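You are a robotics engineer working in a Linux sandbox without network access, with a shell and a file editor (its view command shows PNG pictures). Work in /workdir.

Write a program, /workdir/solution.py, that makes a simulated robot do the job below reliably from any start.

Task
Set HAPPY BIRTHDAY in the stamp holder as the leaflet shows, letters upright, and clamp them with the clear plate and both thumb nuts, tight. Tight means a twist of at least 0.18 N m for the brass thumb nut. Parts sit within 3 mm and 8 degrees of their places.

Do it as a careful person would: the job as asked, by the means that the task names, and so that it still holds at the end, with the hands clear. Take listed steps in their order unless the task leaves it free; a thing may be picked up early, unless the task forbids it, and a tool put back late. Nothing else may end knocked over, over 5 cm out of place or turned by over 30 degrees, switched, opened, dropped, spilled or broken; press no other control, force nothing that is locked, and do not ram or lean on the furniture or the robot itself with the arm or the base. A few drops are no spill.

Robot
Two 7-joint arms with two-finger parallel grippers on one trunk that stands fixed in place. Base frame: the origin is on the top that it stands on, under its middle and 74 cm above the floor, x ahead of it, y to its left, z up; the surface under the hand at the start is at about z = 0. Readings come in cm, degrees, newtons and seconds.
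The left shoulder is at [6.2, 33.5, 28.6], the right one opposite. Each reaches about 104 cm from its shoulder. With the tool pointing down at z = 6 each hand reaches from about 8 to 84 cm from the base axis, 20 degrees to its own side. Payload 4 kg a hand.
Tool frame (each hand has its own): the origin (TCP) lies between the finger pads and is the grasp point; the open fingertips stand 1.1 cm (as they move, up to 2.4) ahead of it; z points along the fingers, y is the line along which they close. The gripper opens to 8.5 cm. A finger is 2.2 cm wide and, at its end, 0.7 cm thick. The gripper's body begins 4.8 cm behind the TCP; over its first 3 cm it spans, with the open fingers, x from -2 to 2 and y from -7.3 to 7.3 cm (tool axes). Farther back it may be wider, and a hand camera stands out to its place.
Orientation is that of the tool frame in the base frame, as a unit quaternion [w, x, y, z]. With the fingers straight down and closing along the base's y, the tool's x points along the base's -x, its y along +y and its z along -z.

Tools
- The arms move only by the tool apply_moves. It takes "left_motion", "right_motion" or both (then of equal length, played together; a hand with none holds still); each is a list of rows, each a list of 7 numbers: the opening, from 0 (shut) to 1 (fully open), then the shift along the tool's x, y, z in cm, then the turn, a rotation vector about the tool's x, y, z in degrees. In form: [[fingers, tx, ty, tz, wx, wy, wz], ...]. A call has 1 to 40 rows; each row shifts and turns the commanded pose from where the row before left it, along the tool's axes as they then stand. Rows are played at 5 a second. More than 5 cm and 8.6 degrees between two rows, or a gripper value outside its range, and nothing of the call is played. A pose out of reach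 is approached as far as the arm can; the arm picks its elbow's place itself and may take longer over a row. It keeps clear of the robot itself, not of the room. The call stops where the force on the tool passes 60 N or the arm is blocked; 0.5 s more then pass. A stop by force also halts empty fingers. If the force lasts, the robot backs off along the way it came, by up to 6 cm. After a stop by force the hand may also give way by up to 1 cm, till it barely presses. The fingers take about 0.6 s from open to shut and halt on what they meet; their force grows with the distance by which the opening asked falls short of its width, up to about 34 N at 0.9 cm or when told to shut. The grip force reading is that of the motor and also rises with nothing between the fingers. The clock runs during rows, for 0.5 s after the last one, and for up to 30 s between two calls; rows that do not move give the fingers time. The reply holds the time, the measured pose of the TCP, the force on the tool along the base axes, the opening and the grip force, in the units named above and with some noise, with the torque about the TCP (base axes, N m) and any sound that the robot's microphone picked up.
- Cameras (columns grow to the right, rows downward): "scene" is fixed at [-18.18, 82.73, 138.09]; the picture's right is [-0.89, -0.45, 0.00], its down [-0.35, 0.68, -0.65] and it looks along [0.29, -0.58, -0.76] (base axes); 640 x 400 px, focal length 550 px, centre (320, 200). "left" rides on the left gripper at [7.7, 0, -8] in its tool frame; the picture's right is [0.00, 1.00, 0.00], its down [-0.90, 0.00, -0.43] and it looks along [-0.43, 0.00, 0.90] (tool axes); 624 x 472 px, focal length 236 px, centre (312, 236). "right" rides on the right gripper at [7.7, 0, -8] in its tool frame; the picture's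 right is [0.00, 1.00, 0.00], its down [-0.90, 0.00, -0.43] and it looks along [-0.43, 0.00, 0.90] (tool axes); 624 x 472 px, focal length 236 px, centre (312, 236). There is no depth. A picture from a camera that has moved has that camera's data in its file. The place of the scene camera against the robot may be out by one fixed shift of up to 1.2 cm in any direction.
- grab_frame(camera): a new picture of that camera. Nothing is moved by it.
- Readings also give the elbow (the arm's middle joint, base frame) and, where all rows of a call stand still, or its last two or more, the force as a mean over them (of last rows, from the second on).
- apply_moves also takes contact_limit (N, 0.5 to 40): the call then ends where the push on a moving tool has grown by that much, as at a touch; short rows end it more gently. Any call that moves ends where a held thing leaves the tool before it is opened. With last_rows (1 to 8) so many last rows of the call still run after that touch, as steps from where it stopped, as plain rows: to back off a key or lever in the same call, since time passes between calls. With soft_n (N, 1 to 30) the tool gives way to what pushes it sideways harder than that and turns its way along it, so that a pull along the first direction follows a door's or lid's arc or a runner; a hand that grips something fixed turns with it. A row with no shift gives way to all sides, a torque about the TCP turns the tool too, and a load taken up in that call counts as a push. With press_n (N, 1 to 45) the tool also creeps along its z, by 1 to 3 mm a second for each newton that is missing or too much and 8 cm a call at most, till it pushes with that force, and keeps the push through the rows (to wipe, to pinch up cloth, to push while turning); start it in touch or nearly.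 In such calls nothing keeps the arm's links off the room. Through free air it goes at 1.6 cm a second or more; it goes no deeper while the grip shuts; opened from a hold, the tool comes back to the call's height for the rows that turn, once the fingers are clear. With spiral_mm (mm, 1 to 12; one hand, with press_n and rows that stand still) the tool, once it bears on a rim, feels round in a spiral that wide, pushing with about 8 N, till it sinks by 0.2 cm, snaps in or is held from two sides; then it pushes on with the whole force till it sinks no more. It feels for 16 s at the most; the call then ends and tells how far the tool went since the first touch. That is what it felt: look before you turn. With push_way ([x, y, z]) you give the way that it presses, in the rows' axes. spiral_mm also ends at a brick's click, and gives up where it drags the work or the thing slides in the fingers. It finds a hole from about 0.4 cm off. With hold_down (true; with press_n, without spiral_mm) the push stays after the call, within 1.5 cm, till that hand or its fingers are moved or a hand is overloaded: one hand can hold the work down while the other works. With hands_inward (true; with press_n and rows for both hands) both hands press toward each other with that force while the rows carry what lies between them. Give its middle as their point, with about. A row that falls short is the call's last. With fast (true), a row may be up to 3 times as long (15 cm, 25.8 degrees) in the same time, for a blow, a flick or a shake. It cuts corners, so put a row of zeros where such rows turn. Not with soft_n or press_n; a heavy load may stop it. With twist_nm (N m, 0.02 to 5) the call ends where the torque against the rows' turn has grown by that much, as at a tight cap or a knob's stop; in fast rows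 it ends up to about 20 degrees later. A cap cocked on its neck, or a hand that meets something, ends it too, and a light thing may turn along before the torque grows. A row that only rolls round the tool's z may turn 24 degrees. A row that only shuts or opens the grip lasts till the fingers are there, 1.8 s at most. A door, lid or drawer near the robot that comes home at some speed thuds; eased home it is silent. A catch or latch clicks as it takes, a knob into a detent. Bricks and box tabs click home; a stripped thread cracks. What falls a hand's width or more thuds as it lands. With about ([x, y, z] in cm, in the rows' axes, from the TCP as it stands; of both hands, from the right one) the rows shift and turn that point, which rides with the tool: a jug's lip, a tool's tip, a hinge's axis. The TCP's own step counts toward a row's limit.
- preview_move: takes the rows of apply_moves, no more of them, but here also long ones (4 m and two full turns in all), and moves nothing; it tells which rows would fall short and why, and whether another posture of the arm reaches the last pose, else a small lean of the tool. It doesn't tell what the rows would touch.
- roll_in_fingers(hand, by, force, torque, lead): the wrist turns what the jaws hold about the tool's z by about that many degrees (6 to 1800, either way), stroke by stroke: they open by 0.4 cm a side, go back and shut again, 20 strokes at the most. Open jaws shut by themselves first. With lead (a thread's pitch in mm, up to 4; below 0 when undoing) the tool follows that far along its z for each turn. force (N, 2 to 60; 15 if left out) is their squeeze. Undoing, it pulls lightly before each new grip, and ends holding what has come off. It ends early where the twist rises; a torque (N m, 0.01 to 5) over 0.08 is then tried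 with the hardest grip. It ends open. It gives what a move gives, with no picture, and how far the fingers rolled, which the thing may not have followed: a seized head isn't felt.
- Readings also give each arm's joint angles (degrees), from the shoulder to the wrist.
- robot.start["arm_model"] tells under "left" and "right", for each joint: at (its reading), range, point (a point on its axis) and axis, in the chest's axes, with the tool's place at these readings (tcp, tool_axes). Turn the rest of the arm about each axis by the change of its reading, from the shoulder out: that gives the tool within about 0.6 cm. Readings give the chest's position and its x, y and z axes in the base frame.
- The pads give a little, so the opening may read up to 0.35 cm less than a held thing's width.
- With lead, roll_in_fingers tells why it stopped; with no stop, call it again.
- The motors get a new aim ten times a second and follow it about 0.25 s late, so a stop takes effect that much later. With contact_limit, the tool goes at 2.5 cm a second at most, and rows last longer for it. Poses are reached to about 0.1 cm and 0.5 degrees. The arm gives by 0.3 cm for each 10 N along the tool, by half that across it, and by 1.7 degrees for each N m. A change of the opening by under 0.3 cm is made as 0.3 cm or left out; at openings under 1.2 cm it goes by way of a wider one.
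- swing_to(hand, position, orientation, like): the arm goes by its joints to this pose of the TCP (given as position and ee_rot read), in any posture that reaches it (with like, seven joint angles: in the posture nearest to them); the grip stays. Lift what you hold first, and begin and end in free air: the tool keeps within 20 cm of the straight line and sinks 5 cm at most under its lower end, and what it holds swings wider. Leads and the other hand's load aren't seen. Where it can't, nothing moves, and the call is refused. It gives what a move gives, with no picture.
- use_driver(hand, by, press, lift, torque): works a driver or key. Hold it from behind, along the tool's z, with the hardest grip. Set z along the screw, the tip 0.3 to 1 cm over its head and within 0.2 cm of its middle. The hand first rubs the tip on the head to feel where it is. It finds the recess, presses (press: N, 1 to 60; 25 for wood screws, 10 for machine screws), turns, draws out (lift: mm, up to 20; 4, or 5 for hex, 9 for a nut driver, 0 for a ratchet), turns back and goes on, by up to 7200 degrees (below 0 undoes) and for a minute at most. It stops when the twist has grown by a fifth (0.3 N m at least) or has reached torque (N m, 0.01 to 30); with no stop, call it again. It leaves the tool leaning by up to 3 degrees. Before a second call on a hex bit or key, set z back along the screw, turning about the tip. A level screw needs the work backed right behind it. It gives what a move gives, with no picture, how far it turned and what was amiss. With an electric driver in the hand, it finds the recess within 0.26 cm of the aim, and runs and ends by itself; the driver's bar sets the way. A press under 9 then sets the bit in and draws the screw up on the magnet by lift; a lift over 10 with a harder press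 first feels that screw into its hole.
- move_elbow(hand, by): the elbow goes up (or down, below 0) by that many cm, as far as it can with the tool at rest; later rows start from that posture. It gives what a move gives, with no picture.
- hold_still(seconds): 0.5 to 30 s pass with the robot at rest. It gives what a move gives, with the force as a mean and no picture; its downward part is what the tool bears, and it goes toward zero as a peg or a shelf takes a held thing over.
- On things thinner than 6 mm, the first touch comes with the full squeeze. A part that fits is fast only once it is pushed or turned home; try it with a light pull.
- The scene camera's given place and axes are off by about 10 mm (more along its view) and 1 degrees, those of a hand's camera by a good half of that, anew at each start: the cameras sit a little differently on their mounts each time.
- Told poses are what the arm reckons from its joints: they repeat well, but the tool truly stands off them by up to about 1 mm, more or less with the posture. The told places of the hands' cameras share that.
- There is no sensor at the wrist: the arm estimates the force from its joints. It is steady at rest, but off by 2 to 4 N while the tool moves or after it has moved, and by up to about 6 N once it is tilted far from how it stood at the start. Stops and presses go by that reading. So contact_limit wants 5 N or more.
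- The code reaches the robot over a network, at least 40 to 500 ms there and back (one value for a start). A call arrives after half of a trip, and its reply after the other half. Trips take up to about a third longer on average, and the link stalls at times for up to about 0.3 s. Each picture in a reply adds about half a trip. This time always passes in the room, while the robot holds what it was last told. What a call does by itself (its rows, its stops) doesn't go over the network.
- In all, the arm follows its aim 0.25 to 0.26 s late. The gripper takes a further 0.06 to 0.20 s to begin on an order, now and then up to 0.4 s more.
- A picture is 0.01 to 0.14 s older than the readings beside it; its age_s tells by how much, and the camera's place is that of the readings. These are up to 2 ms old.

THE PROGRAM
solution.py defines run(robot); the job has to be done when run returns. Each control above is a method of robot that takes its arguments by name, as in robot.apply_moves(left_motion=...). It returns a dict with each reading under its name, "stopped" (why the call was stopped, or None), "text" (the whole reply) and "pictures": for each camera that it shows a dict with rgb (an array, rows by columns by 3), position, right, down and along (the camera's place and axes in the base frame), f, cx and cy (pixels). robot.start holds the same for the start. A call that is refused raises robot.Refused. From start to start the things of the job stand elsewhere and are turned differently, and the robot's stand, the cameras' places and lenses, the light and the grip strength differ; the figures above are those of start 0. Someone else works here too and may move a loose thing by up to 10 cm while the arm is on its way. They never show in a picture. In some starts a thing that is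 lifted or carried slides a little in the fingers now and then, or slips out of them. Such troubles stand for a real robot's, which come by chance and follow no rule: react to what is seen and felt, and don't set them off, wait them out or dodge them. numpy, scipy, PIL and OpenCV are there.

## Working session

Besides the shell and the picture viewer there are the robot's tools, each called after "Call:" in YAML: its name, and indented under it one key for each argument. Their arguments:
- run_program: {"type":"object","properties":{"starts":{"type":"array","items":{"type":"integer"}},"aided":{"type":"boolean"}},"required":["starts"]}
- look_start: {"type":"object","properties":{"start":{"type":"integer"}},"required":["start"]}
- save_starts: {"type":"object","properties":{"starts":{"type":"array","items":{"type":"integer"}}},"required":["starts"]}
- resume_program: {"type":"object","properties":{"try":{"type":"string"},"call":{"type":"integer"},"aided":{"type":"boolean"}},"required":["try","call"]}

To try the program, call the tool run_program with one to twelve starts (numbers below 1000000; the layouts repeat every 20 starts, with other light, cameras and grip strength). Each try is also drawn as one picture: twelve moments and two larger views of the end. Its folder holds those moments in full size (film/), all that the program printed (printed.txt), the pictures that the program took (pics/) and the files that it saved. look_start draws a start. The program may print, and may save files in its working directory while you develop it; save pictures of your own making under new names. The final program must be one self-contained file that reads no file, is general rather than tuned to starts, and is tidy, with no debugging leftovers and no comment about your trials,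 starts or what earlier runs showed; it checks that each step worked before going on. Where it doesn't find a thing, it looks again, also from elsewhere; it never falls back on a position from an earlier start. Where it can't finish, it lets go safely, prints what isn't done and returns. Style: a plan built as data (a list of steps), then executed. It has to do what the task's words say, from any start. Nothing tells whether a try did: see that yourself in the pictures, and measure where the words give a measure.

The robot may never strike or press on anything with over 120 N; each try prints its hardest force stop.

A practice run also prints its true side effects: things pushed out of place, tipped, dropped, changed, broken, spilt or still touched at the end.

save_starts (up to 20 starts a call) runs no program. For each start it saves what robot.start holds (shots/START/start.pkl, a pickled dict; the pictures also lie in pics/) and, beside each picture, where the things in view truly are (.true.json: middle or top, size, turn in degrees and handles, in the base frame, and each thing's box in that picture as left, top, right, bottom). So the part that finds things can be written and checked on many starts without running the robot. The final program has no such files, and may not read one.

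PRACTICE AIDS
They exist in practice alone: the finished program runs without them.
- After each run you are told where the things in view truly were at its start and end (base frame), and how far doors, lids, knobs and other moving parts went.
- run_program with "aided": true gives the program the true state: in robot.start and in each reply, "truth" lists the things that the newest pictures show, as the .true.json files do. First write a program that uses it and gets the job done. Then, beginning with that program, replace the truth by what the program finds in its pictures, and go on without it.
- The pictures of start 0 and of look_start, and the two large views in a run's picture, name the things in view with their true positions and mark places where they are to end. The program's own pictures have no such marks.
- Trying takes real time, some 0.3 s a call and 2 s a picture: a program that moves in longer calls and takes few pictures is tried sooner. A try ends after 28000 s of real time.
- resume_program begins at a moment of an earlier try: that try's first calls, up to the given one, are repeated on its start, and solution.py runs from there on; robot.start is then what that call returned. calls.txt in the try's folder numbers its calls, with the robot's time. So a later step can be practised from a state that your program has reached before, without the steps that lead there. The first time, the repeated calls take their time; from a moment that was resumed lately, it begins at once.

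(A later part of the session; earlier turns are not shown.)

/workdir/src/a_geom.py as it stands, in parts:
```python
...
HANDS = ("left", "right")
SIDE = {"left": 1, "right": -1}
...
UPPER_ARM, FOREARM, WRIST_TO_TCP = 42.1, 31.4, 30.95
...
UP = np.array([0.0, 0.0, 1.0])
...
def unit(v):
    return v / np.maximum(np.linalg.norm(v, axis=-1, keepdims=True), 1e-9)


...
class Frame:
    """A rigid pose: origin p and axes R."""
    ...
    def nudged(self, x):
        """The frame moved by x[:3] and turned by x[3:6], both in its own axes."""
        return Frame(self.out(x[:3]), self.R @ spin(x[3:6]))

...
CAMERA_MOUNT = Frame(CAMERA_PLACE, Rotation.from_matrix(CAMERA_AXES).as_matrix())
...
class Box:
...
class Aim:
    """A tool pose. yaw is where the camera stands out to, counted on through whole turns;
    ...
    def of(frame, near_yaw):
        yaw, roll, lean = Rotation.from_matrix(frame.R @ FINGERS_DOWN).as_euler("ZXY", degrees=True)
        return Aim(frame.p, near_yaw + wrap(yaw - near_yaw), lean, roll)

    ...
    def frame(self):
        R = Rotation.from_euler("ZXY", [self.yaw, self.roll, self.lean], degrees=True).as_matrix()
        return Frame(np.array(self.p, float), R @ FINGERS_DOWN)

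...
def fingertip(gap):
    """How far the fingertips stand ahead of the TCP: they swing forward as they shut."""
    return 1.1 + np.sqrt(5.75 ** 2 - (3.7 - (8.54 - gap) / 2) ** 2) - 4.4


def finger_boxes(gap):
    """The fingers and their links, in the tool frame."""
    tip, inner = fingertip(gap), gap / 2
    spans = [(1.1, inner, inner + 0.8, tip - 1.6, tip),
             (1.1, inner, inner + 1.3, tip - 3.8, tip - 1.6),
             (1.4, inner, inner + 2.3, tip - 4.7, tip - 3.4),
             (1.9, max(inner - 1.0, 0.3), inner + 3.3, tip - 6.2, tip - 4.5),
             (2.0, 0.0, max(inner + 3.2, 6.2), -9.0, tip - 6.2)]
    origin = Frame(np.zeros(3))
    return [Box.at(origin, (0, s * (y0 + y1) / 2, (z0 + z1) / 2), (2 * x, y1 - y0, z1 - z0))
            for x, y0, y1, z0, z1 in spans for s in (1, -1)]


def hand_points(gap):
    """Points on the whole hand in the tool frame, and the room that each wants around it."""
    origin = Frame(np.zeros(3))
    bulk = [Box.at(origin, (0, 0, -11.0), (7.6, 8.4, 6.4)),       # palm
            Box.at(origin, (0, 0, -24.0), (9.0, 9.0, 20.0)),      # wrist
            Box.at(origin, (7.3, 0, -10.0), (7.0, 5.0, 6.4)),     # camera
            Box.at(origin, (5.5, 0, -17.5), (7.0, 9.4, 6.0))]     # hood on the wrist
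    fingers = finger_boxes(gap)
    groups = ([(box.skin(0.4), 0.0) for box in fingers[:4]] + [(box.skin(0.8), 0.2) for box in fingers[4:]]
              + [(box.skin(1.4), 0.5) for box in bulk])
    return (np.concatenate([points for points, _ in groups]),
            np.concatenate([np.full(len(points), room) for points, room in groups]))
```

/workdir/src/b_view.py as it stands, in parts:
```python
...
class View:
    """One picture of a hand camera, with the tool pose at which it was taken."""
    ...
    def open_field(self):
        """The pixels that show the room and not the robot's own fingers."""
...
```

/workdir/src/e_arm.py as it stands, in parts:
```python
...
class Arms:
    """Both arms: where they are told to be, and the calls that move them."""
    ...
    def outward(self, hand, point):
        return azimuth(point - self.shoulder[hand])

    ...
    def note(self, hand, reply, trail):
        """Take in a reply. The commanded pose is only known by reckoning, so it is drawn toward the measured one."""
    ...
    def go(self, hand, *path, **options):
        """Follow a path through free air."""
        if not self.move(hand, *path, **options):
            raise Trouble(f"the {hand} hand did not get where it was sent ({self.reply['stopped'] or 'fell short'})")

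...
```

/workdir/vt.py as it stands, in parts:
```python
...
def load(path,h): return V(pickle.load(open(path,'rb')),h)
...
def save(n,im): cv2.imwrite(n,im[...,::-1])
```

```bash
cd /workdir && cat src/b_view.py src/c_holder.py
```

```text
# ---------------------------------------------------------------- pictures

class View:
    """One picture of a hand camera, with the tool pose at which it was taken."""

    def __init__(self, hand, picture, gap, mount=CAMERA_MOUNT):
        self.hand, self.gap, self.mount = hand, gap, mount
        self.rgb = cv2.GaussianBlur(picture["rgb"].astype(np.float32), (0, 0), 0.5)
        self.focal = picture["f"]
        self.centre = np.array([picture["cx"], picture["cy"]]) - 0.5
        axes = np.column_stack([picture["right"], picture["down"], picture["along"]])
        told = Frame(np.array(picture["position"], float), Rotation.from_matrix(axes).as_matrix())
        self.tool = told @ CAMERA_MOUNT.inverse()

    @property
    def eye(self):
        return self.tool @ self.mount

    def project(self, points, eye=None):
        q = (eye or self.eye).into(points)
        return q[..., :2] / np.maximum(q[..., 2:], 0.3) * self.focal + self.centre

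    def rays(self, pixels):
        flat = (np.asarray(pixels, float) - self.centre) / self.focal
        return unit(np.concatenate([flat, np.ones(flat.shape[:-1] + (1,))], -1) @ self.eye.R.T)

    def hit(self, pixels, z):
        rays, eye = self.rays(pixels), self.eye.p
        return eye + rays * (z - eye[2]) / np.minimum(rays[..., 2:], -1e-3)

    def cover(self, boxes, grow=0.0):
        """The pixels that the boxes cover."""
        mask, eye = np.zeros(self.rgb.shape[:2], np.uint8), self.eye
        for box in boxes:
            corners = box.corners(grow)
            if eye.into(corners)[:, 2].max() > 1.0:
                hull = cv2.convexHull(np.round(self.project(corners, eye) * 8).astype(np.int32))
                cv2.fillConvexPoly(mask, hull, 1, shift=3)
        return mask > 0

    def open_field(self):
        """The pixels that show the room and not the robot's own fingers."""
        if getattr(self, "_field", (None,))[0] is not self.mount:
            grow = 0.5 if self.mount is CAMERA_MOUNT else 0.06
            free = ~self.cover([Box(self.tool @ b.frame, b.half) for b in finger_boxes(self.gap)], grow)
            free[:2], free[-2:], free[:, :2], free[:, -2:] = False, False, False, False
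            self._field = (self.mount, free)
        return self._field[1]

    def sees(self, points, boxes=(), grow=0.0):
        eye = self.eye
        seen = lookup(self.open_field(), self.project(points, eye)) & (eye.into(points)[..., 2] > 2.0)
        for box in boxes:
            seen &= ~box.hides(eye.p, points, grow)
        return seen

    def patch(self, image, frame, half, scale):
        """The image laid flat onto a frame's x-y plane, x up and y to the left, and what of it is seen."""
        xs, ys = ((np.arange(int(round(2 * h * scale)))[::-1] + 0.5) / scale - h for h in half)
        grid = frame.out(np.stack([*np.meshgrid(xs, ys, indexing="ij"), np.zeros((len(xs), len(ys)))], -1))
        pixels = self.project(grid).astype(np.float32)
        flat = cv2.remap(image, pixels, None, cv2.INTER_LINEAR, borderMode=cv2.BORDER_REPLICATE)
        return flat, lookup(self.open_field(), pixels)


def lookup(image, pixels):
    """The values at the nearest pixels; the border stands in for what lies outside."""
    columns = np.clip(np.rint(pixels[..., 0]), 0, image.shape[1] - 1).astype(int)
    rows = np.clip(np.rint(pixels[..., 1]), 0, image.shape[0] - 1).astype(int)
    return image[rows, columns]


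def sample(image, pixels):
    return map_coordinates(image, [pixels[..., 1], pixels[..., 0]], order=1, mode="nearest")


@dataclass
class Outline:
    """Points on a thing's edges, with the edges' directions and the ways toward their inner side."""
    points: np.ndarray
    along: np.ndarray
    inward: np.ndarray

    def __add__(self, other):
        return Outline(*(np.concatenate([a, b]) for a, b in zip(vars(self).values(), vars(other).values())))

    def only(self, keep):
        return Outline(self.points[keep], self.along[keep], self.inward[keep])

    def placed(self, frame):
        return Outline(frame.out(self.points), self.along @ frame.R.T, self.inward @ frame.R.T)


def rectangle(centre, size, spacing, hollow=False):
    rows = []
    for axis, sign in itertools.product((0, 1), (1, -1)):
        normal, along, reach = np.eye(3)[axis] * sign, np.eye(3)[1 - axis], size[1 - axis] / 2 - 0.25
        for t in np.linspace(-reach, reach, max(2, int(2 * reach / spacing) + 1)):
            rows.append((centre + normal * size[axis] / 2 + along * t, along, normal if hollow else -normal))
    return Outline(*(np.array(column) for column in zip(*rows)))


def circle(centre, radius, count, hollow=False):
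    a = np.arange(count) * 2 * np.pi / count
    out = np.column_stack([np.cos(a), np.sin(a), 0 * a])
    return Outline(centre + radius * out, np.cross(UP, out), out if hollow else -out)


def find_edges(view, image, outline, reach, signed=True, eye=None):
    """Search across each outline point for the steepest step, which if signed rises inward.
    Gives the pixels found, the search directions and the steps' heights."""
    start = view.project(outline.points, eye)
    along = unit(view.project(outline.points + 0.01 * outline.along, eye) - start)
    across = np.column_stack([-along[:, 1], along[:, 0]])
    inward = view.project(outline.points + 0.01 * outline.inward, eye) - start
    across *= np.where((across * inward).sum(1) < 0, -1, 1)[:, None]
    offsets = np.arange(-reach - 1.0, reach + 1.01, 0.5)
    line = start[:, None] + across[:, None] * offsets[:, None]
    strip = line[None] + np.array([-1, 0, 1])[:, None, None, None] * along[:, None]
    planes = [image] if image.ndim == 2 else [image[..., k] for k in range(image.shape[2])]
    profile = np.stack([sample(plane, strip).mean(0) for plane in planes])
    steps = profile[..., 2:] - profile[..., :-2]
    steps = steps[0] if signed else np.linalg.norm(steps, axis=0)
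    best, index = steps[:, 1:-1].argmax(1) + 1, np.arange(len(start))
    before, peak, after = (steps[index, best + k] for k in (-1, 0, 1))
    shift = np.clip(0.5 * (before - after) / np.minimum(before - 2 * peak + after, -1e-6), -1, 1)
    peak = np.where((peak >= before) & (peak >= after), peak, 0.0)
    return start + across * (offsets[best + 1] + 0.5 * shift)[:, None], across, peak


def solve(residuals, x, spread, softness, rounds=4):
    """Robust least squares; spread tells how far each unknown is expected to lie from zero."""
    x, spread = np.array(x, float), np.asarray(spread, float)
    for _ in range(rounds):
        r = residuals(x)
        J = np.column_stack([(residuals(x + step) - r) / 1e-4 for step in np.eye(len(x)) * 1e-4])
        weight = 1 / (1 + (r / softness) ** 2) / 0.5 ** 2
        x -= np.linalg.solve(J.T @ (J * weight[:, None]) + np.diag(spread ** -2),
                             J.T @ (weight * r) + x / spread ** 2)
    return x


def fit_edges(parts, place, spread, reaches, floor=3.0):
    """Fit outlines to pictures. parts holds (view, image, outline, signed); place(x, k) gives the
    thing's frame and the camera's frame for part k. Edges may seem a little fatter or thinner
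    than they are, which is fitted as well. Gives x and the share of points that lie on an edge."""
    x, share = np.zeros(len(spread) + 1), 0.0
    parts = [(k, *part) for k, part in enumerate(parts) if len(part[2].points)]
    for reach in reaches if parts else ():
        found = []
        for k, view, image, outline, signed in parts:
            frame, eye = place(x[:-1], k)
            pixels, across, height = find_edges(view, image, outline.placed(frame), reach, signed, eye)
            keep = height > floor
            found.append((k, view, outline.points[keep], pixels[keep], across[keep]))

        def residuals(y):
            gaps = []
            for k, view, points, pixels, across in found:
                frame, eye = place(y[:-1], k)
                gaps.append(((view.project(frame.out(points), eye) - pixels) * across).sum(1) - y[-1])
            return np.concatenate(gaps)

        x = solve(residuals, x, [*spread, 0.3], max(0.5, reach / 4), rounds=3)
        share = np.sum(np.abs(residuals(x)) < 0.8) / sum(len(part[3].points) for part in parts)
    return x[:-1], share


# ---------------------------------------------------------------- the holder and the cameras' mounts

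@dataclass(frozen=True)
class Slot:
    letter: str
    x: float
    y: float


SLOTS = [Slot(letter, x, ((len(text) - 1) / 2 - k) * SLOT_PITCH)
         for text, x in LINES for k, letter in enumerate(text)]


def holder_outline():
    outline = rectangle(np.zeros(3), HOLDER_SIZE, 0.5)
    for slot in SLOTS:
        outline += rectangle(np.array([slot.x, slot.y, 0.0]), (SLOT_WIDTH, SLOT_WIDTH), 0.5, hollow=True)
    return outline


def spot_holder(view, around, half, yaws):
    """Match the pattern of the empty slots in a picture. Gives the holder's frame and the match."""
    scale, reach = 6, 13.0

    def contrast(image):
        return cv2.GaussianBlur(image, (0, 0), 0.2 * scale) - cv2.GaussianBlur(image, (0, 0), 1.2 * scale)

    flat, seen = view.patch(np.log(view.rgb[..., 2] + 20), level(around), np.add(half, reach), scale)
    flat = contrast(flat) * cv2.erode(seen.astype(np.float32), np.ones((7, 7)))
    ticks = reach - (np.arange(int(2 * reach * scale)) + 0.5) / scale
    grid = np.stack(np.meshgrid(ticks, ticks, indexing="ij"), -1)
    best = (-1.0, None)
    for yaw in yaws:
        q = grid @ turn("z", yaw)[:2, :2]
        pattern = (np.abs(q) < np.array(HOLDER_SIZE[:2]) / 2).all(-1).astype(np.float32) * 0.7
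        for slot in SLOTS:
            pattern[(np.abs(q - (slot.x, slot.y)) < SLOT_WIDTH / 2).all(-1)] = -0.3
        _, score, _, (column, row) = cv2.minMaxLoc(cv2.matchTemplate(flat, contrast(pattern), cv2.TM_CCORR_NORMED))
        if score > best[0]:
            best = (score, level(np.add(around, (half[0] - row / scale, half[1] - column / scale, 0)), yaw))
    return best[1], best[0]


def calibrate(views, holder):
    """Find how a camera truly sits on its hand, and the holder, from pictures taken all round it."""
    marks = np.array([(x, y, 0.0) for x in (-2, 2) for y in (-6, 0, 6)])
    sightings = []
    for view in views:
        frame, score = spot_holder(view, holder.p, (3, 3), holder.yaw + np.arange(-4, 4.1, 1.0))
        if score > 0.3:
            sightings.append((view, view.project(frame.out(marks))))
    if len(sightings) < 4:
        raise Trouble("the holder is not seen from enough sides")
    nominal = level((*holder.p[:2], HOLDER_TOP), holder.yaw)

    def unpack(x):
        return CAMERA_MOUNT.nudged(x[:6]), nominal.nudged(np.r_[x[6:9], 0, 0, x[9]])

    def residuals(x):
        mount, frame = unpack(x)
        return np.concatenate([(v.project(frame.out(marks), v.tool @ mount) - pixels).ravel() / 3
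                               for v, pixels in sightings])

    spread = np.array([0.5] * 3 + [1.0] * 3 + [3, 3, 0.3, 5])
    rough = solve(residuals, np.zeros(10), spread, 1.0, rounds=8)
    mount, frame = unpack(rough)
    outline, parts = holder_outline(), []
    for view, _ in sightings:
        view.mount = mount
        parts.append((view, view.rgb[..., 2], outline.only(view.sees(frame.out(outline.points))), True))

    def place(x, k):
        mount, frame = unpack(rough + x[:10])
        return frame, parts[k][0].tool.nudged(x[10 + 6 * k:16 + 6 * k]) @ mount

    x, share = fit_edges(parts, place, [*spread, *([0.015] * 3 + [0.03] * 3) * len(parts)], (4, 3, 2, 1.5, 1.5))
    if share < 0.45:
        raise Trouble("the holder's edges do not fit the pictures")
    return (*unpack(rough + x[:10]), share)


def refit_holder(view, holder, others):
    """The holder as one near picture shows it, which takes up the arm's small errors there."""
    outline = holder_outline()
    points = holder.out(outline.points)
    keep = view.sees(points, others, 0.08) & (np.linalg.norm(points - view.eye.p, axis=1) < 26)

    def place(x, _):
        return holder.nudged(np.r_[x[:3], 0, 0, x[3]]), view.eye

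    x, share = fit_edges([(view, view.rgb[..., 2], outline.only(keep), True)], place,
                         (0.2, 0.2, 0.02, 0.5), (3, 2, 1.5))
    return (place(x, 0)[0], share) if keep.sum() > 25 else (holder, 0.0)
```

```bash
cd /workdir && cat src/e_arm.py dev_collect.py lib0.py mont.py; nproc; free -g
```

```text
# ---------------------------------------------------------------- the arms

class Arms:
    """Both arms: where they are told to be, and the calls that move them."""

    def __init__(self, robot):
        self.robot, self.reply = robot, robot.start
        self.aim = {hand: Aim.of(self.tool(hand), -180.0) for hand in HANDS}
        self.opening = {hand: self.gap(hand) for hand in HANDS}
        self.mount = {hand: CAMERA_MOUNT for hand in HANDS}
        chest = np.array(robot.start["chest position"])
        self.shoulder = {hand: chest + robot.start["arm_model"][hand]["point"][1] for hand in HANDS}

    def tool(self, hand):
        w, x, y, z = self.reply[hand + "_ee_rot"]
        return Frame(np.array(self.reply[hand + "_position"], float), Rotation.from_quat([x, y, z, w]).as_matrix())

    def here(self, hand):
        return Aim.of(self.tool(hand), self.aim[hand].yaw)

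    def gap(self, hand):
        return self.reply[hand + "_finger_gap"]

    def force(self, hand):
        return np.array(self.reply[hand + "_ft_force"], float)

    def outward(self, hand, point):
        return azimuth(point - self.shoulder[hand])

    def look(self, hand):
        return View(hand, self.robot.grab_frame(camera=hand)["pictures"][hand], self.gap(hand), self.mount[hand])

    def strain(self, hand, aim):
        """How near a pose brings the arm to its limits, with the elbow up: 0 is at ease, 1 is at an end."""
        tool = aim.frame
        reach = tool.p - WRIST_TO_TCP * tool.R[:, 2] - self.shoulder[hand]
        length = np.linalg.norm(reach)
        if not 24.8 < length < 72.0:
            return 9.0
        along = (length ** 2 + UPPER_ARM ** 2 - FOREARM ** 2) / (2 * length)
        elbow = unit(reach) * along + unit(UP - unit(reach) * unit(reach)[2]) * np.sqrt(UPPER_ARM ** 2 - along ** 2)
        forearm = reach - elbow
        bend = angle_between(forearm, tool.R[:, 2])
        plain = aim.yaw - azimuth(reach)
        twist = plain + wrap(azimuth(tool.R.T @ forearm) - plain)
        return max(0.0, (abs(twist) - 110) / 58, (bend - 95) / 20, (30 - bend) / 22,
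                   (29 - length) / 4.2, (length - 66) / 6)

    def rows(self, hand, path, stride, swing):
        """The rows that lead through the poses of a path, and the pose after each of them."""
        rows, trail, last = [], [], self.aim[hand]
        opening = float(np.clip(self.opening[hand] / FULL_GAP, 0, 1))
        for goal in path:
            turned = np.abs([goal.yaw - last.yaw, goal.lean - last.lean, goal.roll - last.roll])
            angle = np.hypot(turned[0], turned[1]) + turned[2]
            count = int(max(1, np.ceil(np.linalg.norm(goal.p - last.p) / stride), np.ceil(angle / swing)))
            before = last.frame
            for k in range(count):
                trail.append(last.toward(goal, (k + 1) / count))
                after = trail[-1].frame
                step = before.inverse() @ after
                rows.append([opening, *step.p.tolist(), *Rotation.from_matrix(step.R).as_rotvec(degrees=True).tolist()])
                before = after
            last = goal
        return rows, trail

    def can_follow(self, hand, path):
        rows, _ = self.rows(hand, path, 40.0, 60.0)
        try:
            return "fall short" not in self.robot.preview_move(**{hand + "_motion": rows})["text"]
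        except self.robot.Refused:
            return False

    def note(self, hand, reply, trail):
        """Take in a reply. The commanded pose is only known by reckoning, so it is drawn toward the measured one."""
        self.reply = reply
        tool = self.tool(hand)
        nearest = min(trail[::-1], key=lambda aim: np.linalg.norm(aim.p - tool.p)
                      + 0.2 * np.degrees(Rotation.from_matrix(aim.frame.R.T @ tool.R).magnitude()))
        here, goal = Aim.of(tool, nearest.yaw), trail[-1]
        arrived = (not reply["stopped"] and np.linalg.norm(here.p - goal.p) < 0.5
                   and np.abs([here.yaw - goal.yaw, here.lean - goal.lean, here.roll - goal.roll]).max() < 2.0)
        self.aim[hand] = goal.toward(here, 0.3) if arrived else here
        return arrived

    def move(self, hand, *path, gap=None, stride=4.8, swing=8.3, rest=0, **options):
        """Follow a path. Tells whether the hand got to its end."""
        if gap is not None:
            self.opening[hand] = gap
        start = self.aim[hand]
        rows, trail = self.rows(hand, [*path, *[path[-1]] * rest], stride, swing)
        for k in range(0, len(rows), 40):
            reply = self.robot.apply_moves(**{hand + "_motion": rows[k:k + 40]}, **options)
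            if not self.note(hand, reply, [start, *trail[k:k + 40]]):
                return False
        return True

    def go(self, hand, *path, **options):
        """Follow a path through free air."""
        if not self.move(hand, *path, **options):
            raise Trouble(f"the {hand} hand did not get where it was sent ({self.reply['stopped'] or 'fell short'})")

    def grip(self, hand, gap):
        self.opening[hand] = gap
        self.reply = self.robot.apply_moves(**{hand + "_motion": [[gap / FULL_GAP, 0, 0, 0, 0, 0, 0]]})
        return self.gap(hand)

    def lift_elbow(self, hand):
        """Bring the elbow back up when it has drifted out to the side."""
        tool, shoulder = self.tool(hand), self.shoulder[hand]
        reach = unit(tool.p - WRIST_TO_TCP * tool.R[:, 2] - shoulder)
        elbow = np.array(self.reply[hand + "_elbow"]) - shoulder
        if angle_between(elbow - reach * (elbow @ reach), UP - reach * reach[2]) > 30:
            try:
                self.note(hand, self.robot.move_elbow(hand=hand, by=15), [self.aim[hand]])
            except self.robot.Refused:
                pass

import time,pickle
def run(robot):
    A=Arms(robot); V=[]
    def look(h,tag):
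        r=robot.grab_frame(camera=h); p=r['pictures'][h]
        V.append((tag,h,p,A.gap(h),r.get('truth'))); return View(h,p,A.gap(h),A.mount[h])
    def go(h,*path,**k):
        t=A.reply['t']; ok=A.move(h,*path,**k); e=A.here(h); g=path[-1]
        print(h,np.round(g.p,1),round(g.yaw),ok,'err',(e.p-g.p).round(2),np.round([e.yaw-g.yaw,e.lean-g.lean,e.roll-g.roll],1),'dt %.1f'%(A.reply['t']-t),'strain %.2f'%A.strain(h,g),np.round(A.reply[h+'_joint angles']).astype(int))
    F=dict(stride=8,swing=15,fast=True,rest=1)
    go('right',Aim(np.array([38,-40,28.]),-90),**F); A.lift_elbow('right')
    go('left',Aim(np.array([35,2,26.]),-150),**F)
    v=look('left','first'); t=time.time()
    holder,sc=spot_holder(v,(28,0,HOLDER_TOP),(14,20),np.arange(-40,41,4.)); print('first',holder.p,holder.yaw,sc,time.time()-t)
    for h in HANDS:
        s=SIDE[h]; o=A.outward(h,holder.p); vs=[]
        for yaw,lean,z in [(-100,0,15),(-35,-22,14),(35,18,17),(100,0,14)][::1]:
            a=Aim(holder.p*[1,1,0]+[0,0,z],o+yaw,lean)
            a=a.shifted(a.frame.R[:,0]*[1,1,0]*(-3 if lean<=0 else 2))
            go(h,a,**F); vs.append(look(h,'cal'))
        a=Aim(holder.out([1,-s*2,9.5]),-90*s); go(h,a,**F); vs.append(look(h,'cal'))
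        t=time.time()
        try:
            A.mount[h],hh,share=calibrate(vs,holder); m=CAMERA_MOUNT.inverse()@A.mount[h]
            print('CAL',h,m.p.round(2),Rotation.from_matrix(m.R).as_rotvec(degrees=True).round(2),hh.p.round(3),round(hh.yaw,2),round(share,2),'%.1fs'%(time.time()-t)); holder=hh
        except Trouble as e: print('CAL',h,e)
        for y in (4,13,22,31,40):
            go(h,Aim(holder.out([12,s*y,13.5]),-90*s),**F); look(h,'survey')
        A.lift_elbow(h)
        go(h,Aim(holder.out([13,s*40,24]),-90*s),**F)
    pickle.dump(V,open('views.pkl','wb'))
import json,pickle,numpy as np
def things(s):
    out={}
    for c in ['scene','left','right']:
        d=json.load(open(f'shots/{s}/pics/000_{c}.true.json'))
        for t in d['things']:
            out[(t['name'],tuple(t['centre']))]=t
    return list(out.values())
import sys
from PIL import Image
def mont(out,files,cols=2,scale=1.0,crop=None):
    ims=[Image.open(f).convert('RGB') for f in files]
    if crop: ims=[i.crop(crop) for i in ims]
    ims=[i.resize((int(i.width*scale),int(i.height*scale)),Image.LANCZOS) for i in ims]
    w=max(i.width for i in ims);h=max(i.height for i in ims)
    W=Image.new('RGB',(w*cols,h*((len(ims)+cols-1)//cols)))
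    for k,i in enumerate(ims): W.paste(i,((k%cols)*w,(k//cols)*h))
    W.save(out)
if __name__=='__main__':
    mont(sys.argv[1],sys.argv[4:],int(sys.argv[2]),float(sys.argv[3]))
2
               total        used        free      shared  buff/cache   available
Mem:               3           0           3           0           0           3
Swap:              0           0           0
```

View /workdir/start0/pics/000_left.png

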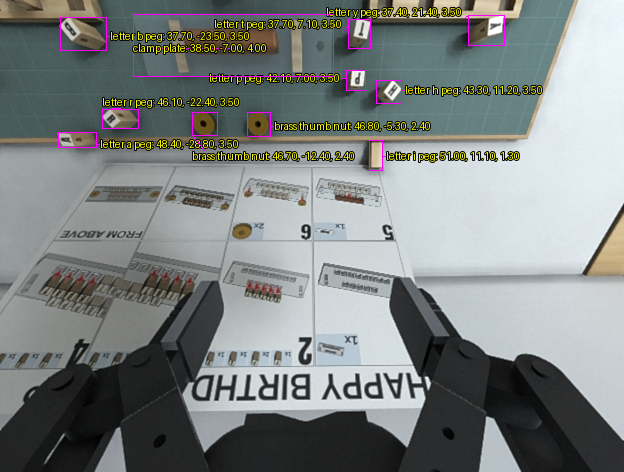

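View /workdir/start0/pics/000_scene.png

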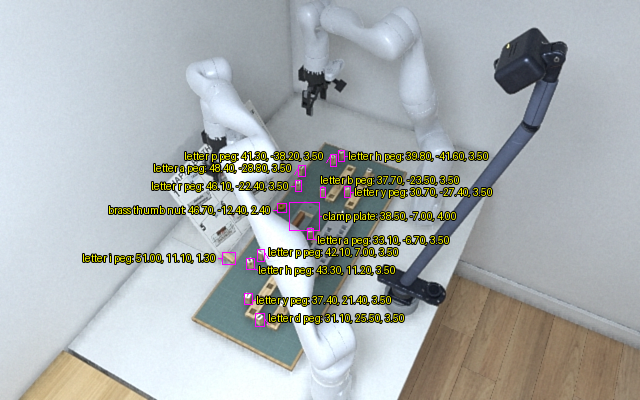

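```bash
cd /workdir && ls runs runs/009_start1 && python3 -c "
import pickle,numpy as np
from PIL import Image
for s in (1,6,13,17):
    V=pickle.load(open(f'runs/009_start{s}/views.pkl','rb'))
    print(s,[(t,h) for t,h,*_ in V][:3],len(V))
V=pickle.load(open('runs/009_start1/views.pkl','rb'))
print(V[6][4][:3] if V[6][4] else None)
ims=[v[2]['rgb'] for v in V if v[0]=='survey']
W=np.vstack([np.hstack(ims[i:i+3]) for i in (0,3)])
Image.fromarray(W).save('pics/tmp.png')
st=pickle.load(open('shots/1/start.pkl','rb'))
print(st['arm_model'])
"
```

```text
runs:
002_start1
003_start0
004_start0
005_start0
006_start0
007_start0
009_start1
009_start13
009_start17
009_start6

runs/009_start1:
calls.txt
film
film.png
pics
printed.txt
solution.py
views.pkl
1 [('first', 'left'), ('cal', 'left'), ('cal', 'left')] 21
6 [('first', 'left'), ('cal', 'left'), ('cal', 'left')] 21
13 [('first', 'left'), ('cal', 'left'), ('cal', 'left')] 21
17 [('first', 'left'), ('cal', 'left'), ('cal', 'left')] 21
[{'name': 'letter h peg', 'centre': [36.1, 14.2, 3.5], 'size': [1.5, 1.5, 4.0], 'yaw': -75.0, 'tilt': 0, 'foot_top_z': [1.5, 5.5]}, {'name': 'letter a peg', 'centre': [45.8, -23.5, 2.5], 'size': [1.5, 1.5, 4.0], 'yaw': 2.0, 'tilt': 54, 'foot_top_z': [0.7, 4.3]}, {'name': 'letter p peg', 'centre': [31.8, 6.9, 3.5], 'size': [1.5, 1.5, 4.0], 'yaw': 161.0, 'tilt': 0, 'foot_top_z': [1.5, 5.5]}]
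{'left': {'at': [36.34, 32.74, -11.98, 51.82, 6.48, 95.98, 134.22], 'range': [[-175.0, 175.0], [-126.0, 126.0], [-175.0, 175.0], [2.0, 145.0], [-175.0, 175.0], [-117.0, 117.0], [-175.0, 175.0]], 'point': [[6.0, 33.0, -12.83], [6.32, 33.43, 0.0], [15.86, 27.21, 17.7], [24.57, 20.03, 35.47], [38.56, 4.74, 37.71], [45.9, -2.83, 38.81], [45.88, -2.84, 22.07]], 'axis': [[0.0, 0.0, -1.0], [0.5925, 0.8056, 0.0], [0.4356, -0.3204, 0.8412], [0.7203, 0.6845, -0.1123], [0.6936, -0.7128, 0.1041], [0.7167, 0.6974, -0.0001], [-0.0001, 0.0, -1.0]], 'slides': [False, False, False, False, False, False, False], 'tcp': [45.88, -2.84, 7.86], 'tool_axes': [[-1.0, 0.0, 0.0001], [0.0, 1.0, 0.0], [-0.0001, 0.0, -1.0]]}, 'right': {'at': [4.13, 22.64, 42.55, 83.33, -15.27, 79.91, -141.05], 'range': [[-175.0, 175.0], [-126.0, 126.0], [-175.0, 175.0], [2.0, 145.0], [-175.0, 175.0], [-117.0, 117.0], [-175.0, 175.0]], 'point': [[6.0, -33.0, -12.83], [6.04, -33.54, 0.0], [14.16, -33.59, 19.42], [22.6, -32.51, 38.67], [38.94, -44.89, 34.87], [47.07, -51.43, 33.02], [47.08, -51.43, 16.28]], 'axis': [[0.0, 0.0, 1.0], [-0.072, 0.9974, 0.0], [-0.3839, -0.0277, -0.923], [0.5694, 0.7798, -0.2603], [-0.7666, 0.618, 0.1745], [0.6275, 0.7786, -0.0009], [0.0, 0.0012, 1.0]], 'slides': [False, False, False, False, False, False, False], 'tcp': [47.08, -51.45, 2.07], 'tool_axes': [[-1.0, -0.0015, 0.0], [-0.0015, 1.0, -0.0012], [0.0, -0.0012, -1.0]]}}
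```

View /workdir/pics/tmp.png

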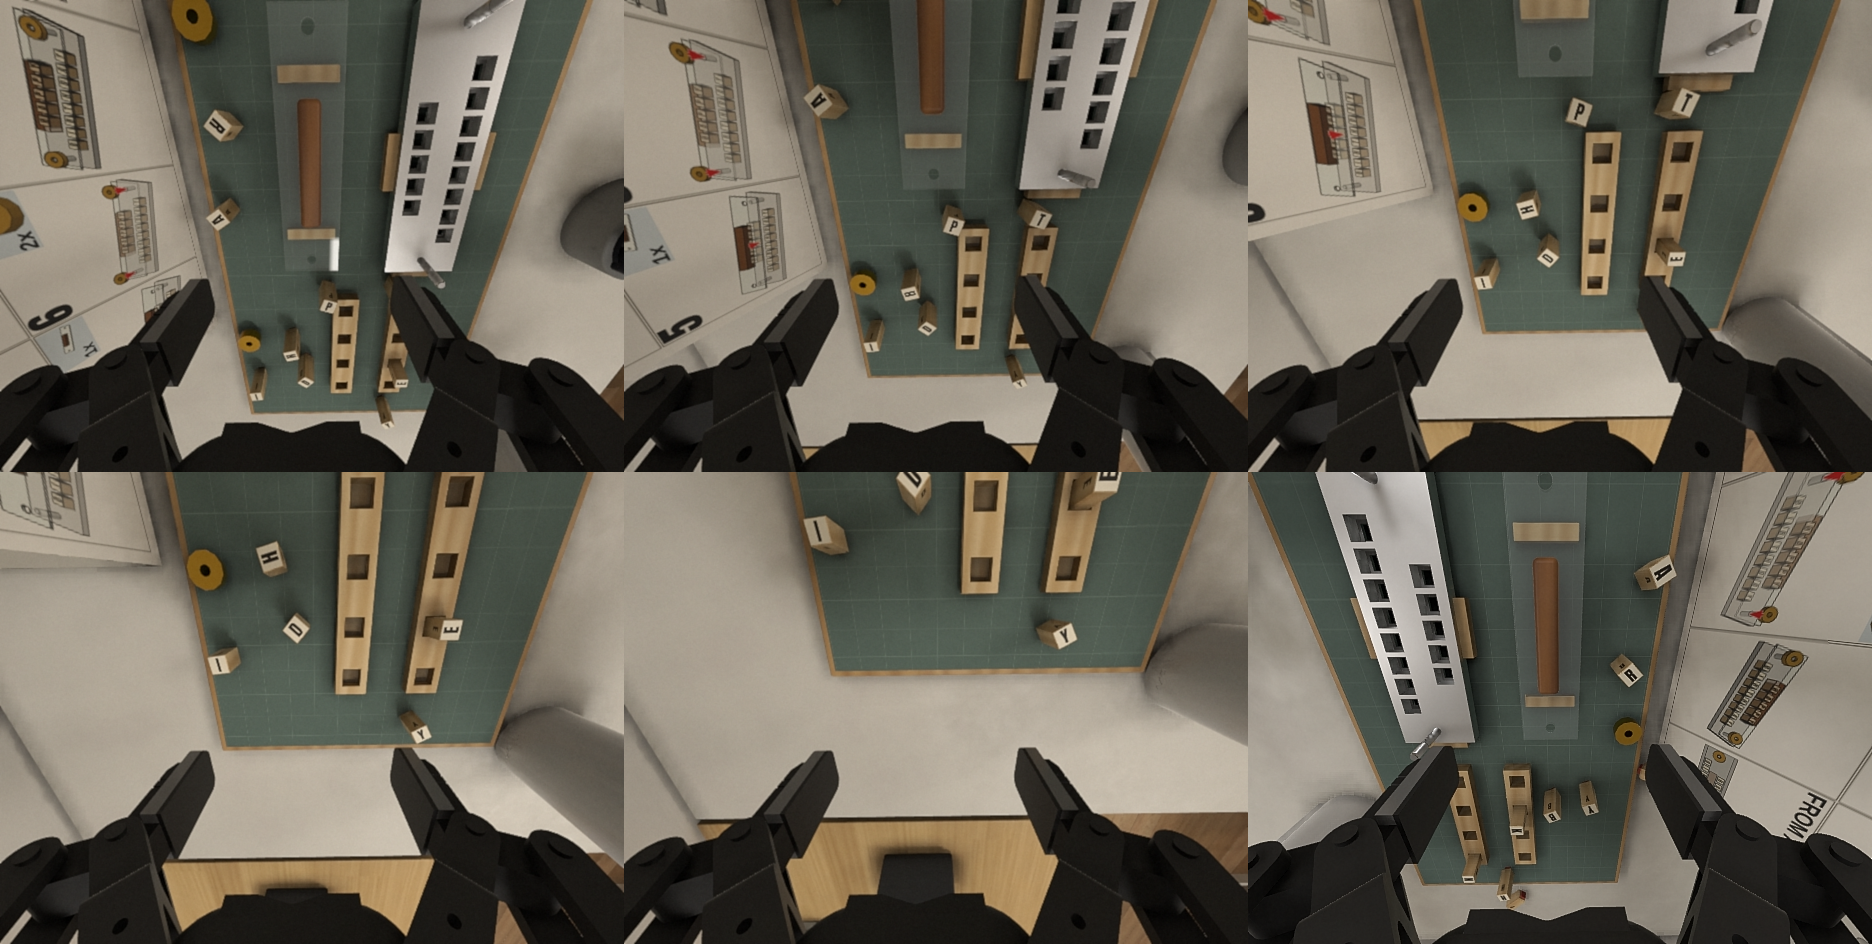

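```bash
cd /workdir && python3 - <<'E'
import re
s=open('src/a_geom.py').read()
i=s.index('def finger_boxes'); j=s.index('def hand_points')
s=s[:i]+'''def finger_boxes(gap):
    """The pads, the links behind them and the palm, in the tool frame."""
    tip, inner = fingertip(gap), gap / 2
    knuckle, heel = (inner + 0.75, tip - 4.45), (inner + 2.55, tip - 5.1)
    bars = [((inner + 0.38, tip), (inner + 0.38, tip - 3.8), 2.2, 0.76),
            ((inner + 0.55, tip - 1.0), (inner + 0.9, tip - 4.6), 2.2, 0.8),
            ((inner + 0.2, tip - 4.3), (inner + 3.1, tip - 5.2), 2.8, 1.3),
            ((knuckle[0], knuckle[1] + 0.5), (1.32, -7.75), 3.9, 1.1),
            (heel, (5.4 + gap / 10, -6.4 - gap / 3.7), 2.0, 1.5),
            ((0.0, -6.6), (5.0 + gap / 10, -7.2 - gap / 5), 4.0, 3.2)]
    boxes = []
    for (start, end, width, thickness), s in itertools.product(bars, (1, -1)):
        a, b = (np.array([0, s * y, z]) for y, z in (start, end))
        R = np.column_stack([[1, 0, 0], np.cross(unit(b - a), [1, 0, 0]), unit(b - a)])
        boxes.append(Box(Frame((a + b) / 2, R), np.array([width, thickness, np.linalg.norm(b - a)]) / 2))
    return boxes


'''+s[j:]
open('src/a_geom.py','w').write(s)
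s=open('src/e_arm.py').read()
s=s.replace('''        self.aim = {hand: Aim.of(self.tool(hand), -180.0) for hand in HANDS}
''','')
s=s.replace('''for hand in HANDS}

    def tool(''','''for hand in HANDS}
        self.aim = {hand: Aim.of(self.tool(hand), self.wrist_yaw(hand)) for hand in HANDS}

    def wrist_yaw(self, hand):
        """The tool's yaw, roughly, as the last joint tells it: this settles the number of whole turns."""
        model = self.robot.start["arm_model"][hand]
        sense = -np.sign(np.dot(model["axis"][6], self.tool(hand).R[:, 2]))
        return self.outward(hand, self.tool(hand).p) + sense * self.reply[hand + "_joint angles"][6]

    def tool(''')
open('src/e_arm.py','w').write(s)
E
cat > t_mask.py <<'E'
import pickle
exec(open('src/a_geom.py').read()+open('src/b_view.py').read())
from PIL import Image
m=CAMERA_MOUNT.nudged(np.array([0.156,0.075,-0.298,-0.38,0.77,0.88]))
ims=[]
for f,g in [('runs/004_start0/calL0.pkl',8.53),('runs/005_start0/p1.pkl',2.56),('runs/005_start0/p3.pkl',1.47),('runs/007_start0/q5.pkl',2.79)]:
    p=pickle.load(open(f,'rb'))['pictures']['left']; v=View('left',p,g,m)
    im=(255*(p['rgb']/255.)**0.6).astype(np.uint8).copy()
    c,_=cv2.findContours(v.open_field().astype(np.uint8),cv2.RETR_LIST,cv2.CHAIN_APPROX_NONE); cv2.drawContours(im,c,-1,(255,0,0),1); ims.append(im)
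Image.fromarray(np.vstack([np.hstack(ims[:2]),np.hstack(ims[2:])])).save('pics/tmp.png')
E
python3 t_mask.py; python3 -c "
import pickle,numpy as np
for s in range(20):
    st=pickle.load(open(f'/workdir/shots/{s}/start.pkl','rb'))
    print(s,np.round(st['left_position']),np.round(st['left_joint angles']).astype(int),np.round(st['right_position']),np.round(st['right_joint angles']).astype(int),np.round(st['right_elbow']))
"
```

```text
0 [54.  1. 29.] [ 27  40 -15  52   9  88 141] [ 47. -36.  27.] [  38   22   61   96  -20   74 -154] [ 19. -24.  67.]
1 [46. -3. 36.] [ 36  33 -12  52   6  96 134] [ 47. -51.  31.] [   4   23   42   83  -15   80 -141] [ 23. -32.  67.]
2 [44. 13. 35.] [  6  19 -31  79  10  84 143] [ 43. -17.  34.] [-11  17 -46  85  12  83 145] [ 18. -36.  69.]
3 [50. 20. 26.] [-15  32 -51  85  25  75 142] [ 44. -15.  33.] [ -3  19 -40  84  13  81 142] [ 20. -34.  68.]
4 [45.  8. 33.] [ 18  23 -21  75   8  83 141] [ 49. -24.  27.] [-25  31 -59  89  27  76 143] [ 25. -43.  65.]
5 [52. 27. 27.] [-32  42 -75  82  41  86 138] [ 43. -15.  30.] [ -3  20 -40  89  13  76 142] [ 20. -35.  68.]
6 [36.  9. 35.] [ 24  11 -17  87   3  82 139] [ 49. -24.  29.] [-26  32 -64  85  28  81 142] [ 25. -43.  65.]
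7 [37.  7. 32.] [ 25  14 -19  89   5  78 136] [ 47. -27.  34.] [-36  32 -76  82  31  89 142] [ 23. -46.  65.]
8 [44. 12. 25.] [  3  24 -37  91  15  70 138] [ 49. -23.  27.] [-25  33 -63  88  30  78 140] [ 26. -43.  64.]
9 [46.  6. 36.] [ 24  24 -17  66   7  90 140] [ 37. -28.  35.] [116 -31  70 101  29  91 132] [ 16. -52.  65.]
10 [43. 16. 31.] [ -3  18 -37  89  11  77 145] [ 47. -27.  30.] [-37  36 -80  87  35  86 137] [ 24. -48.  63.]
11 [46.  6. 36.] [ 24  24 -17  66   7  90 141] [ 35. -29.  35.] [111 -32  65 102  29  93 132] [ 15. -53.  64.]
12 [43. 17. 31.] [ -6  18 -40  88  11  78 145] [ 50. -22.  27.] [-19  31 -55  85  26  77 142] [ 26. -41.  65.]
13 [42. 18. 36.] [ -1  13 -29  84   6  85 152] [ 49. -23.  31.] [-26  32 -66  82  29  84 141] [ 25. -44.  64.]
14 [45.  8. 34.] [ 19  22 -21  74   8  85 141] [ 47. -28.  31.] [-40  35 -82  87  35  88 139] [ 23. -49.  63.]
15 [54.  4. 31.] [ 23  37 -18  56  10  88 143] [ 49. -54.  26.] [  -2   28   38   83  -17   75 -139] [ 26. -34.  66.]
16 [45.  8. 29.] [ 14  24 -28  81  11  78 138] [ 51. -31.  27.] [-34  33 -61  85  29  79 151] [ 24. -46.  64.]
17 [46.  6. 36.] [ 23  25 -19  66   8  91 139] [ 45. -31.  29.] [-48  39 -90  94  39  87 136] [ 23. -53.  62.]
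18 [44. 13. 34.] [  7  19 -30  80  10  84 143] [ 47. -27.  29.] [-39  38 -82  90  38  85 135] [ 25. -50.  62.]
19 [54. -6. 28.] [ 32  48 -21  41  15  93 135] [ 45. -48.  28.] [  12   19   45   93  -14   74 -144] [ 20. -31.  68.]
```

View /workdir/pics/tmp.png

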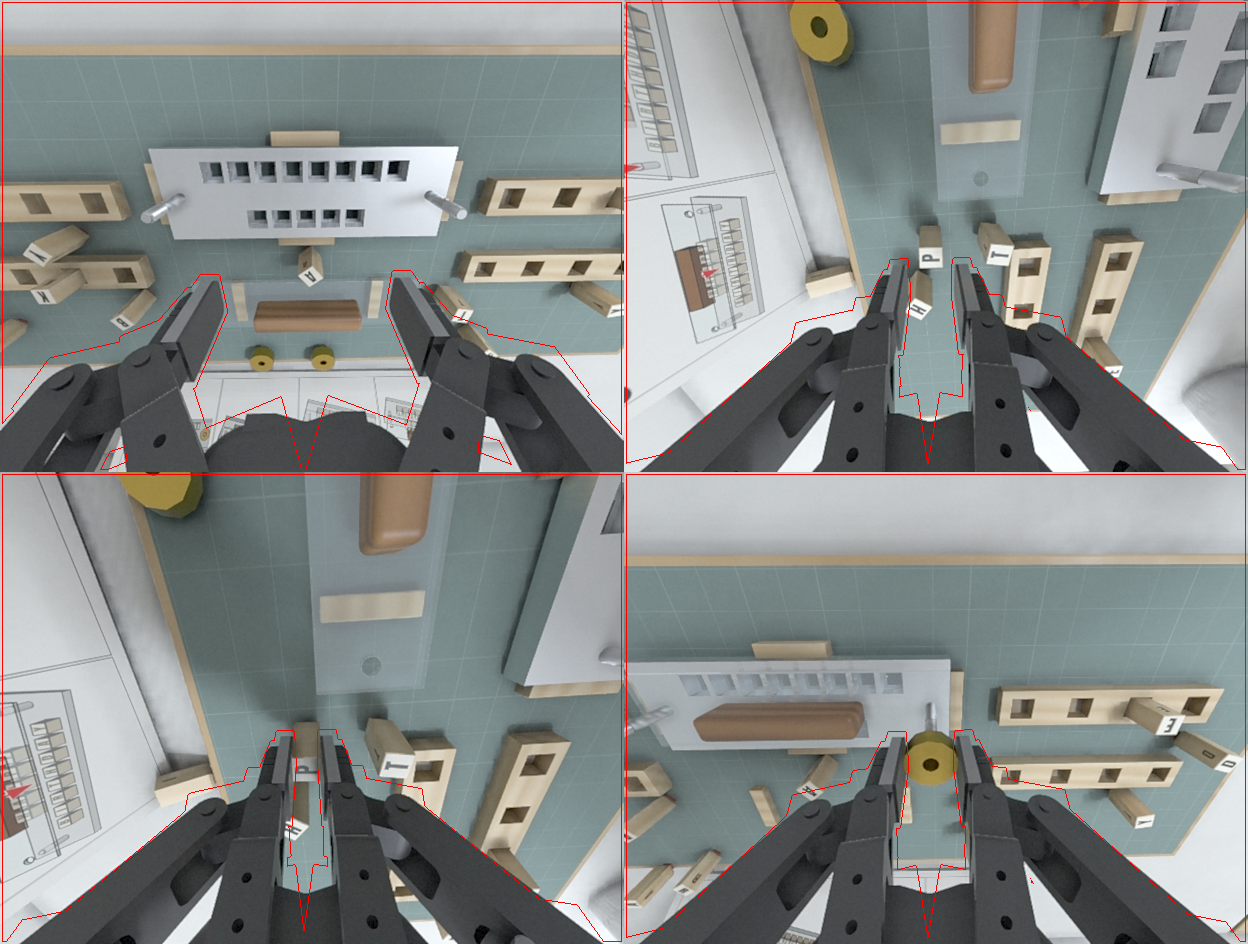

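```bash
cd /workdir && python3 - <<'E'
s=open('src/a_geom.py').read()
s=s.replace("((inner + 0.2, tip - 4.3), (inner + 3.1, tip - 5.2), 2.8, 1.3),","((inner + 0.3, tip - 4.4), (inner + 2.8, tip - 5.3), 2.7, 1.2),")
s=s.replace("((0.0, -6.6), (5.0 + gap / 10, -7.2 - gap / 5), 4.0, 3.2)]","((0.0, -7.0), (4.0, -7.0), 4.0, 3.8),\n            ((2.0, -7.2), (5.2 + gap / 10, -7.4 - gap / 5), 3.6, 2.6)]")
s=s.replace("(heel, (5.4 + gap / 10, -6.4 - gap / 3.7), 2.0, 1.5),","(heel, (5.4 + gap / 10, -6.4 - gap / 3.7), 2.0, 1.3),")
open('src/a_geom.py','w').write(s)
s=open('src/e_arm.py').read()
i=s.index('    def lift_elbow')
s=s[:i]+'''    def swivel(self, hand):
        """How far the elbow has drifted from its top, outward from the robot's middle."""
        tool, shoulder = self.tool(hand), self.shoulder[hand]
        reach = unit(tool.p - WRIST_TO_TCP * tool.R[:, 2] - shoulder)
        elbow = np.array(self.reply[hand + "_elbow"]) - shoulder
        aside = unit(np.cross(UP, reach))
        return np.degrees(np.arctan2(SIDE[hand] * elbow @ aside, elbow @ np.cross(reach, aside)))

    def lift_elbow(self, hand):
        """Bring the elbow back up when it has drifted out to the side."""
        if abs(self.swivel(hand)) > 30:
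            try:
                self.note(hand, self.robot.move_elbow(hand=hand, by=15), [self.aim[hand]])
            except self.robot.Refused:
                pass
'''
open('src/e_arm.py','w').write(s)
s=open('dev_collect.py').read()
s=s.replace("np.round(A.reply[h+'_joint angles']).astype(int))","np.round(A.reply[h+'_joint angles']).astype(int),'sw %.0f'%A.swivel(h),np.round(A.reply[h+'_elbow']),file=LOG)")
s=s.replace("A=Arms(robot); V=[]","A=Arms(robot); V=[]; LOG=open('log.txt','w'); print({h:round(A.aim[h].yaw) for h in HANDS})")
s=s.replace("go('right',Aim(np.array([38,-40,28.]),-90),**F); A.lift_elbow('right')","go('right',Aim(np.array([38,-32,28.]),A.aim['right'].yaw/3),**F); A.lift_elbow('right')")
s=s.replace("[(-100,0,15),(-35,-22,14),(35,18,17),(100,0,14)][::1]","[(-80,0,15),(-30,-22,14),(30,18,17),(80,0,14)][::-1]")
s=s.replace("pickle.dump(V,","LOG.close(); pickle.dump(V,")
open('dev_collect.py','w').write(s)
E
cat src/a_geom.py src/b_view.py src/c_holder.py src/e_arm.py dev_collect.py > solution.py; python3 -c "import solution"
```

```text
(no output)
```

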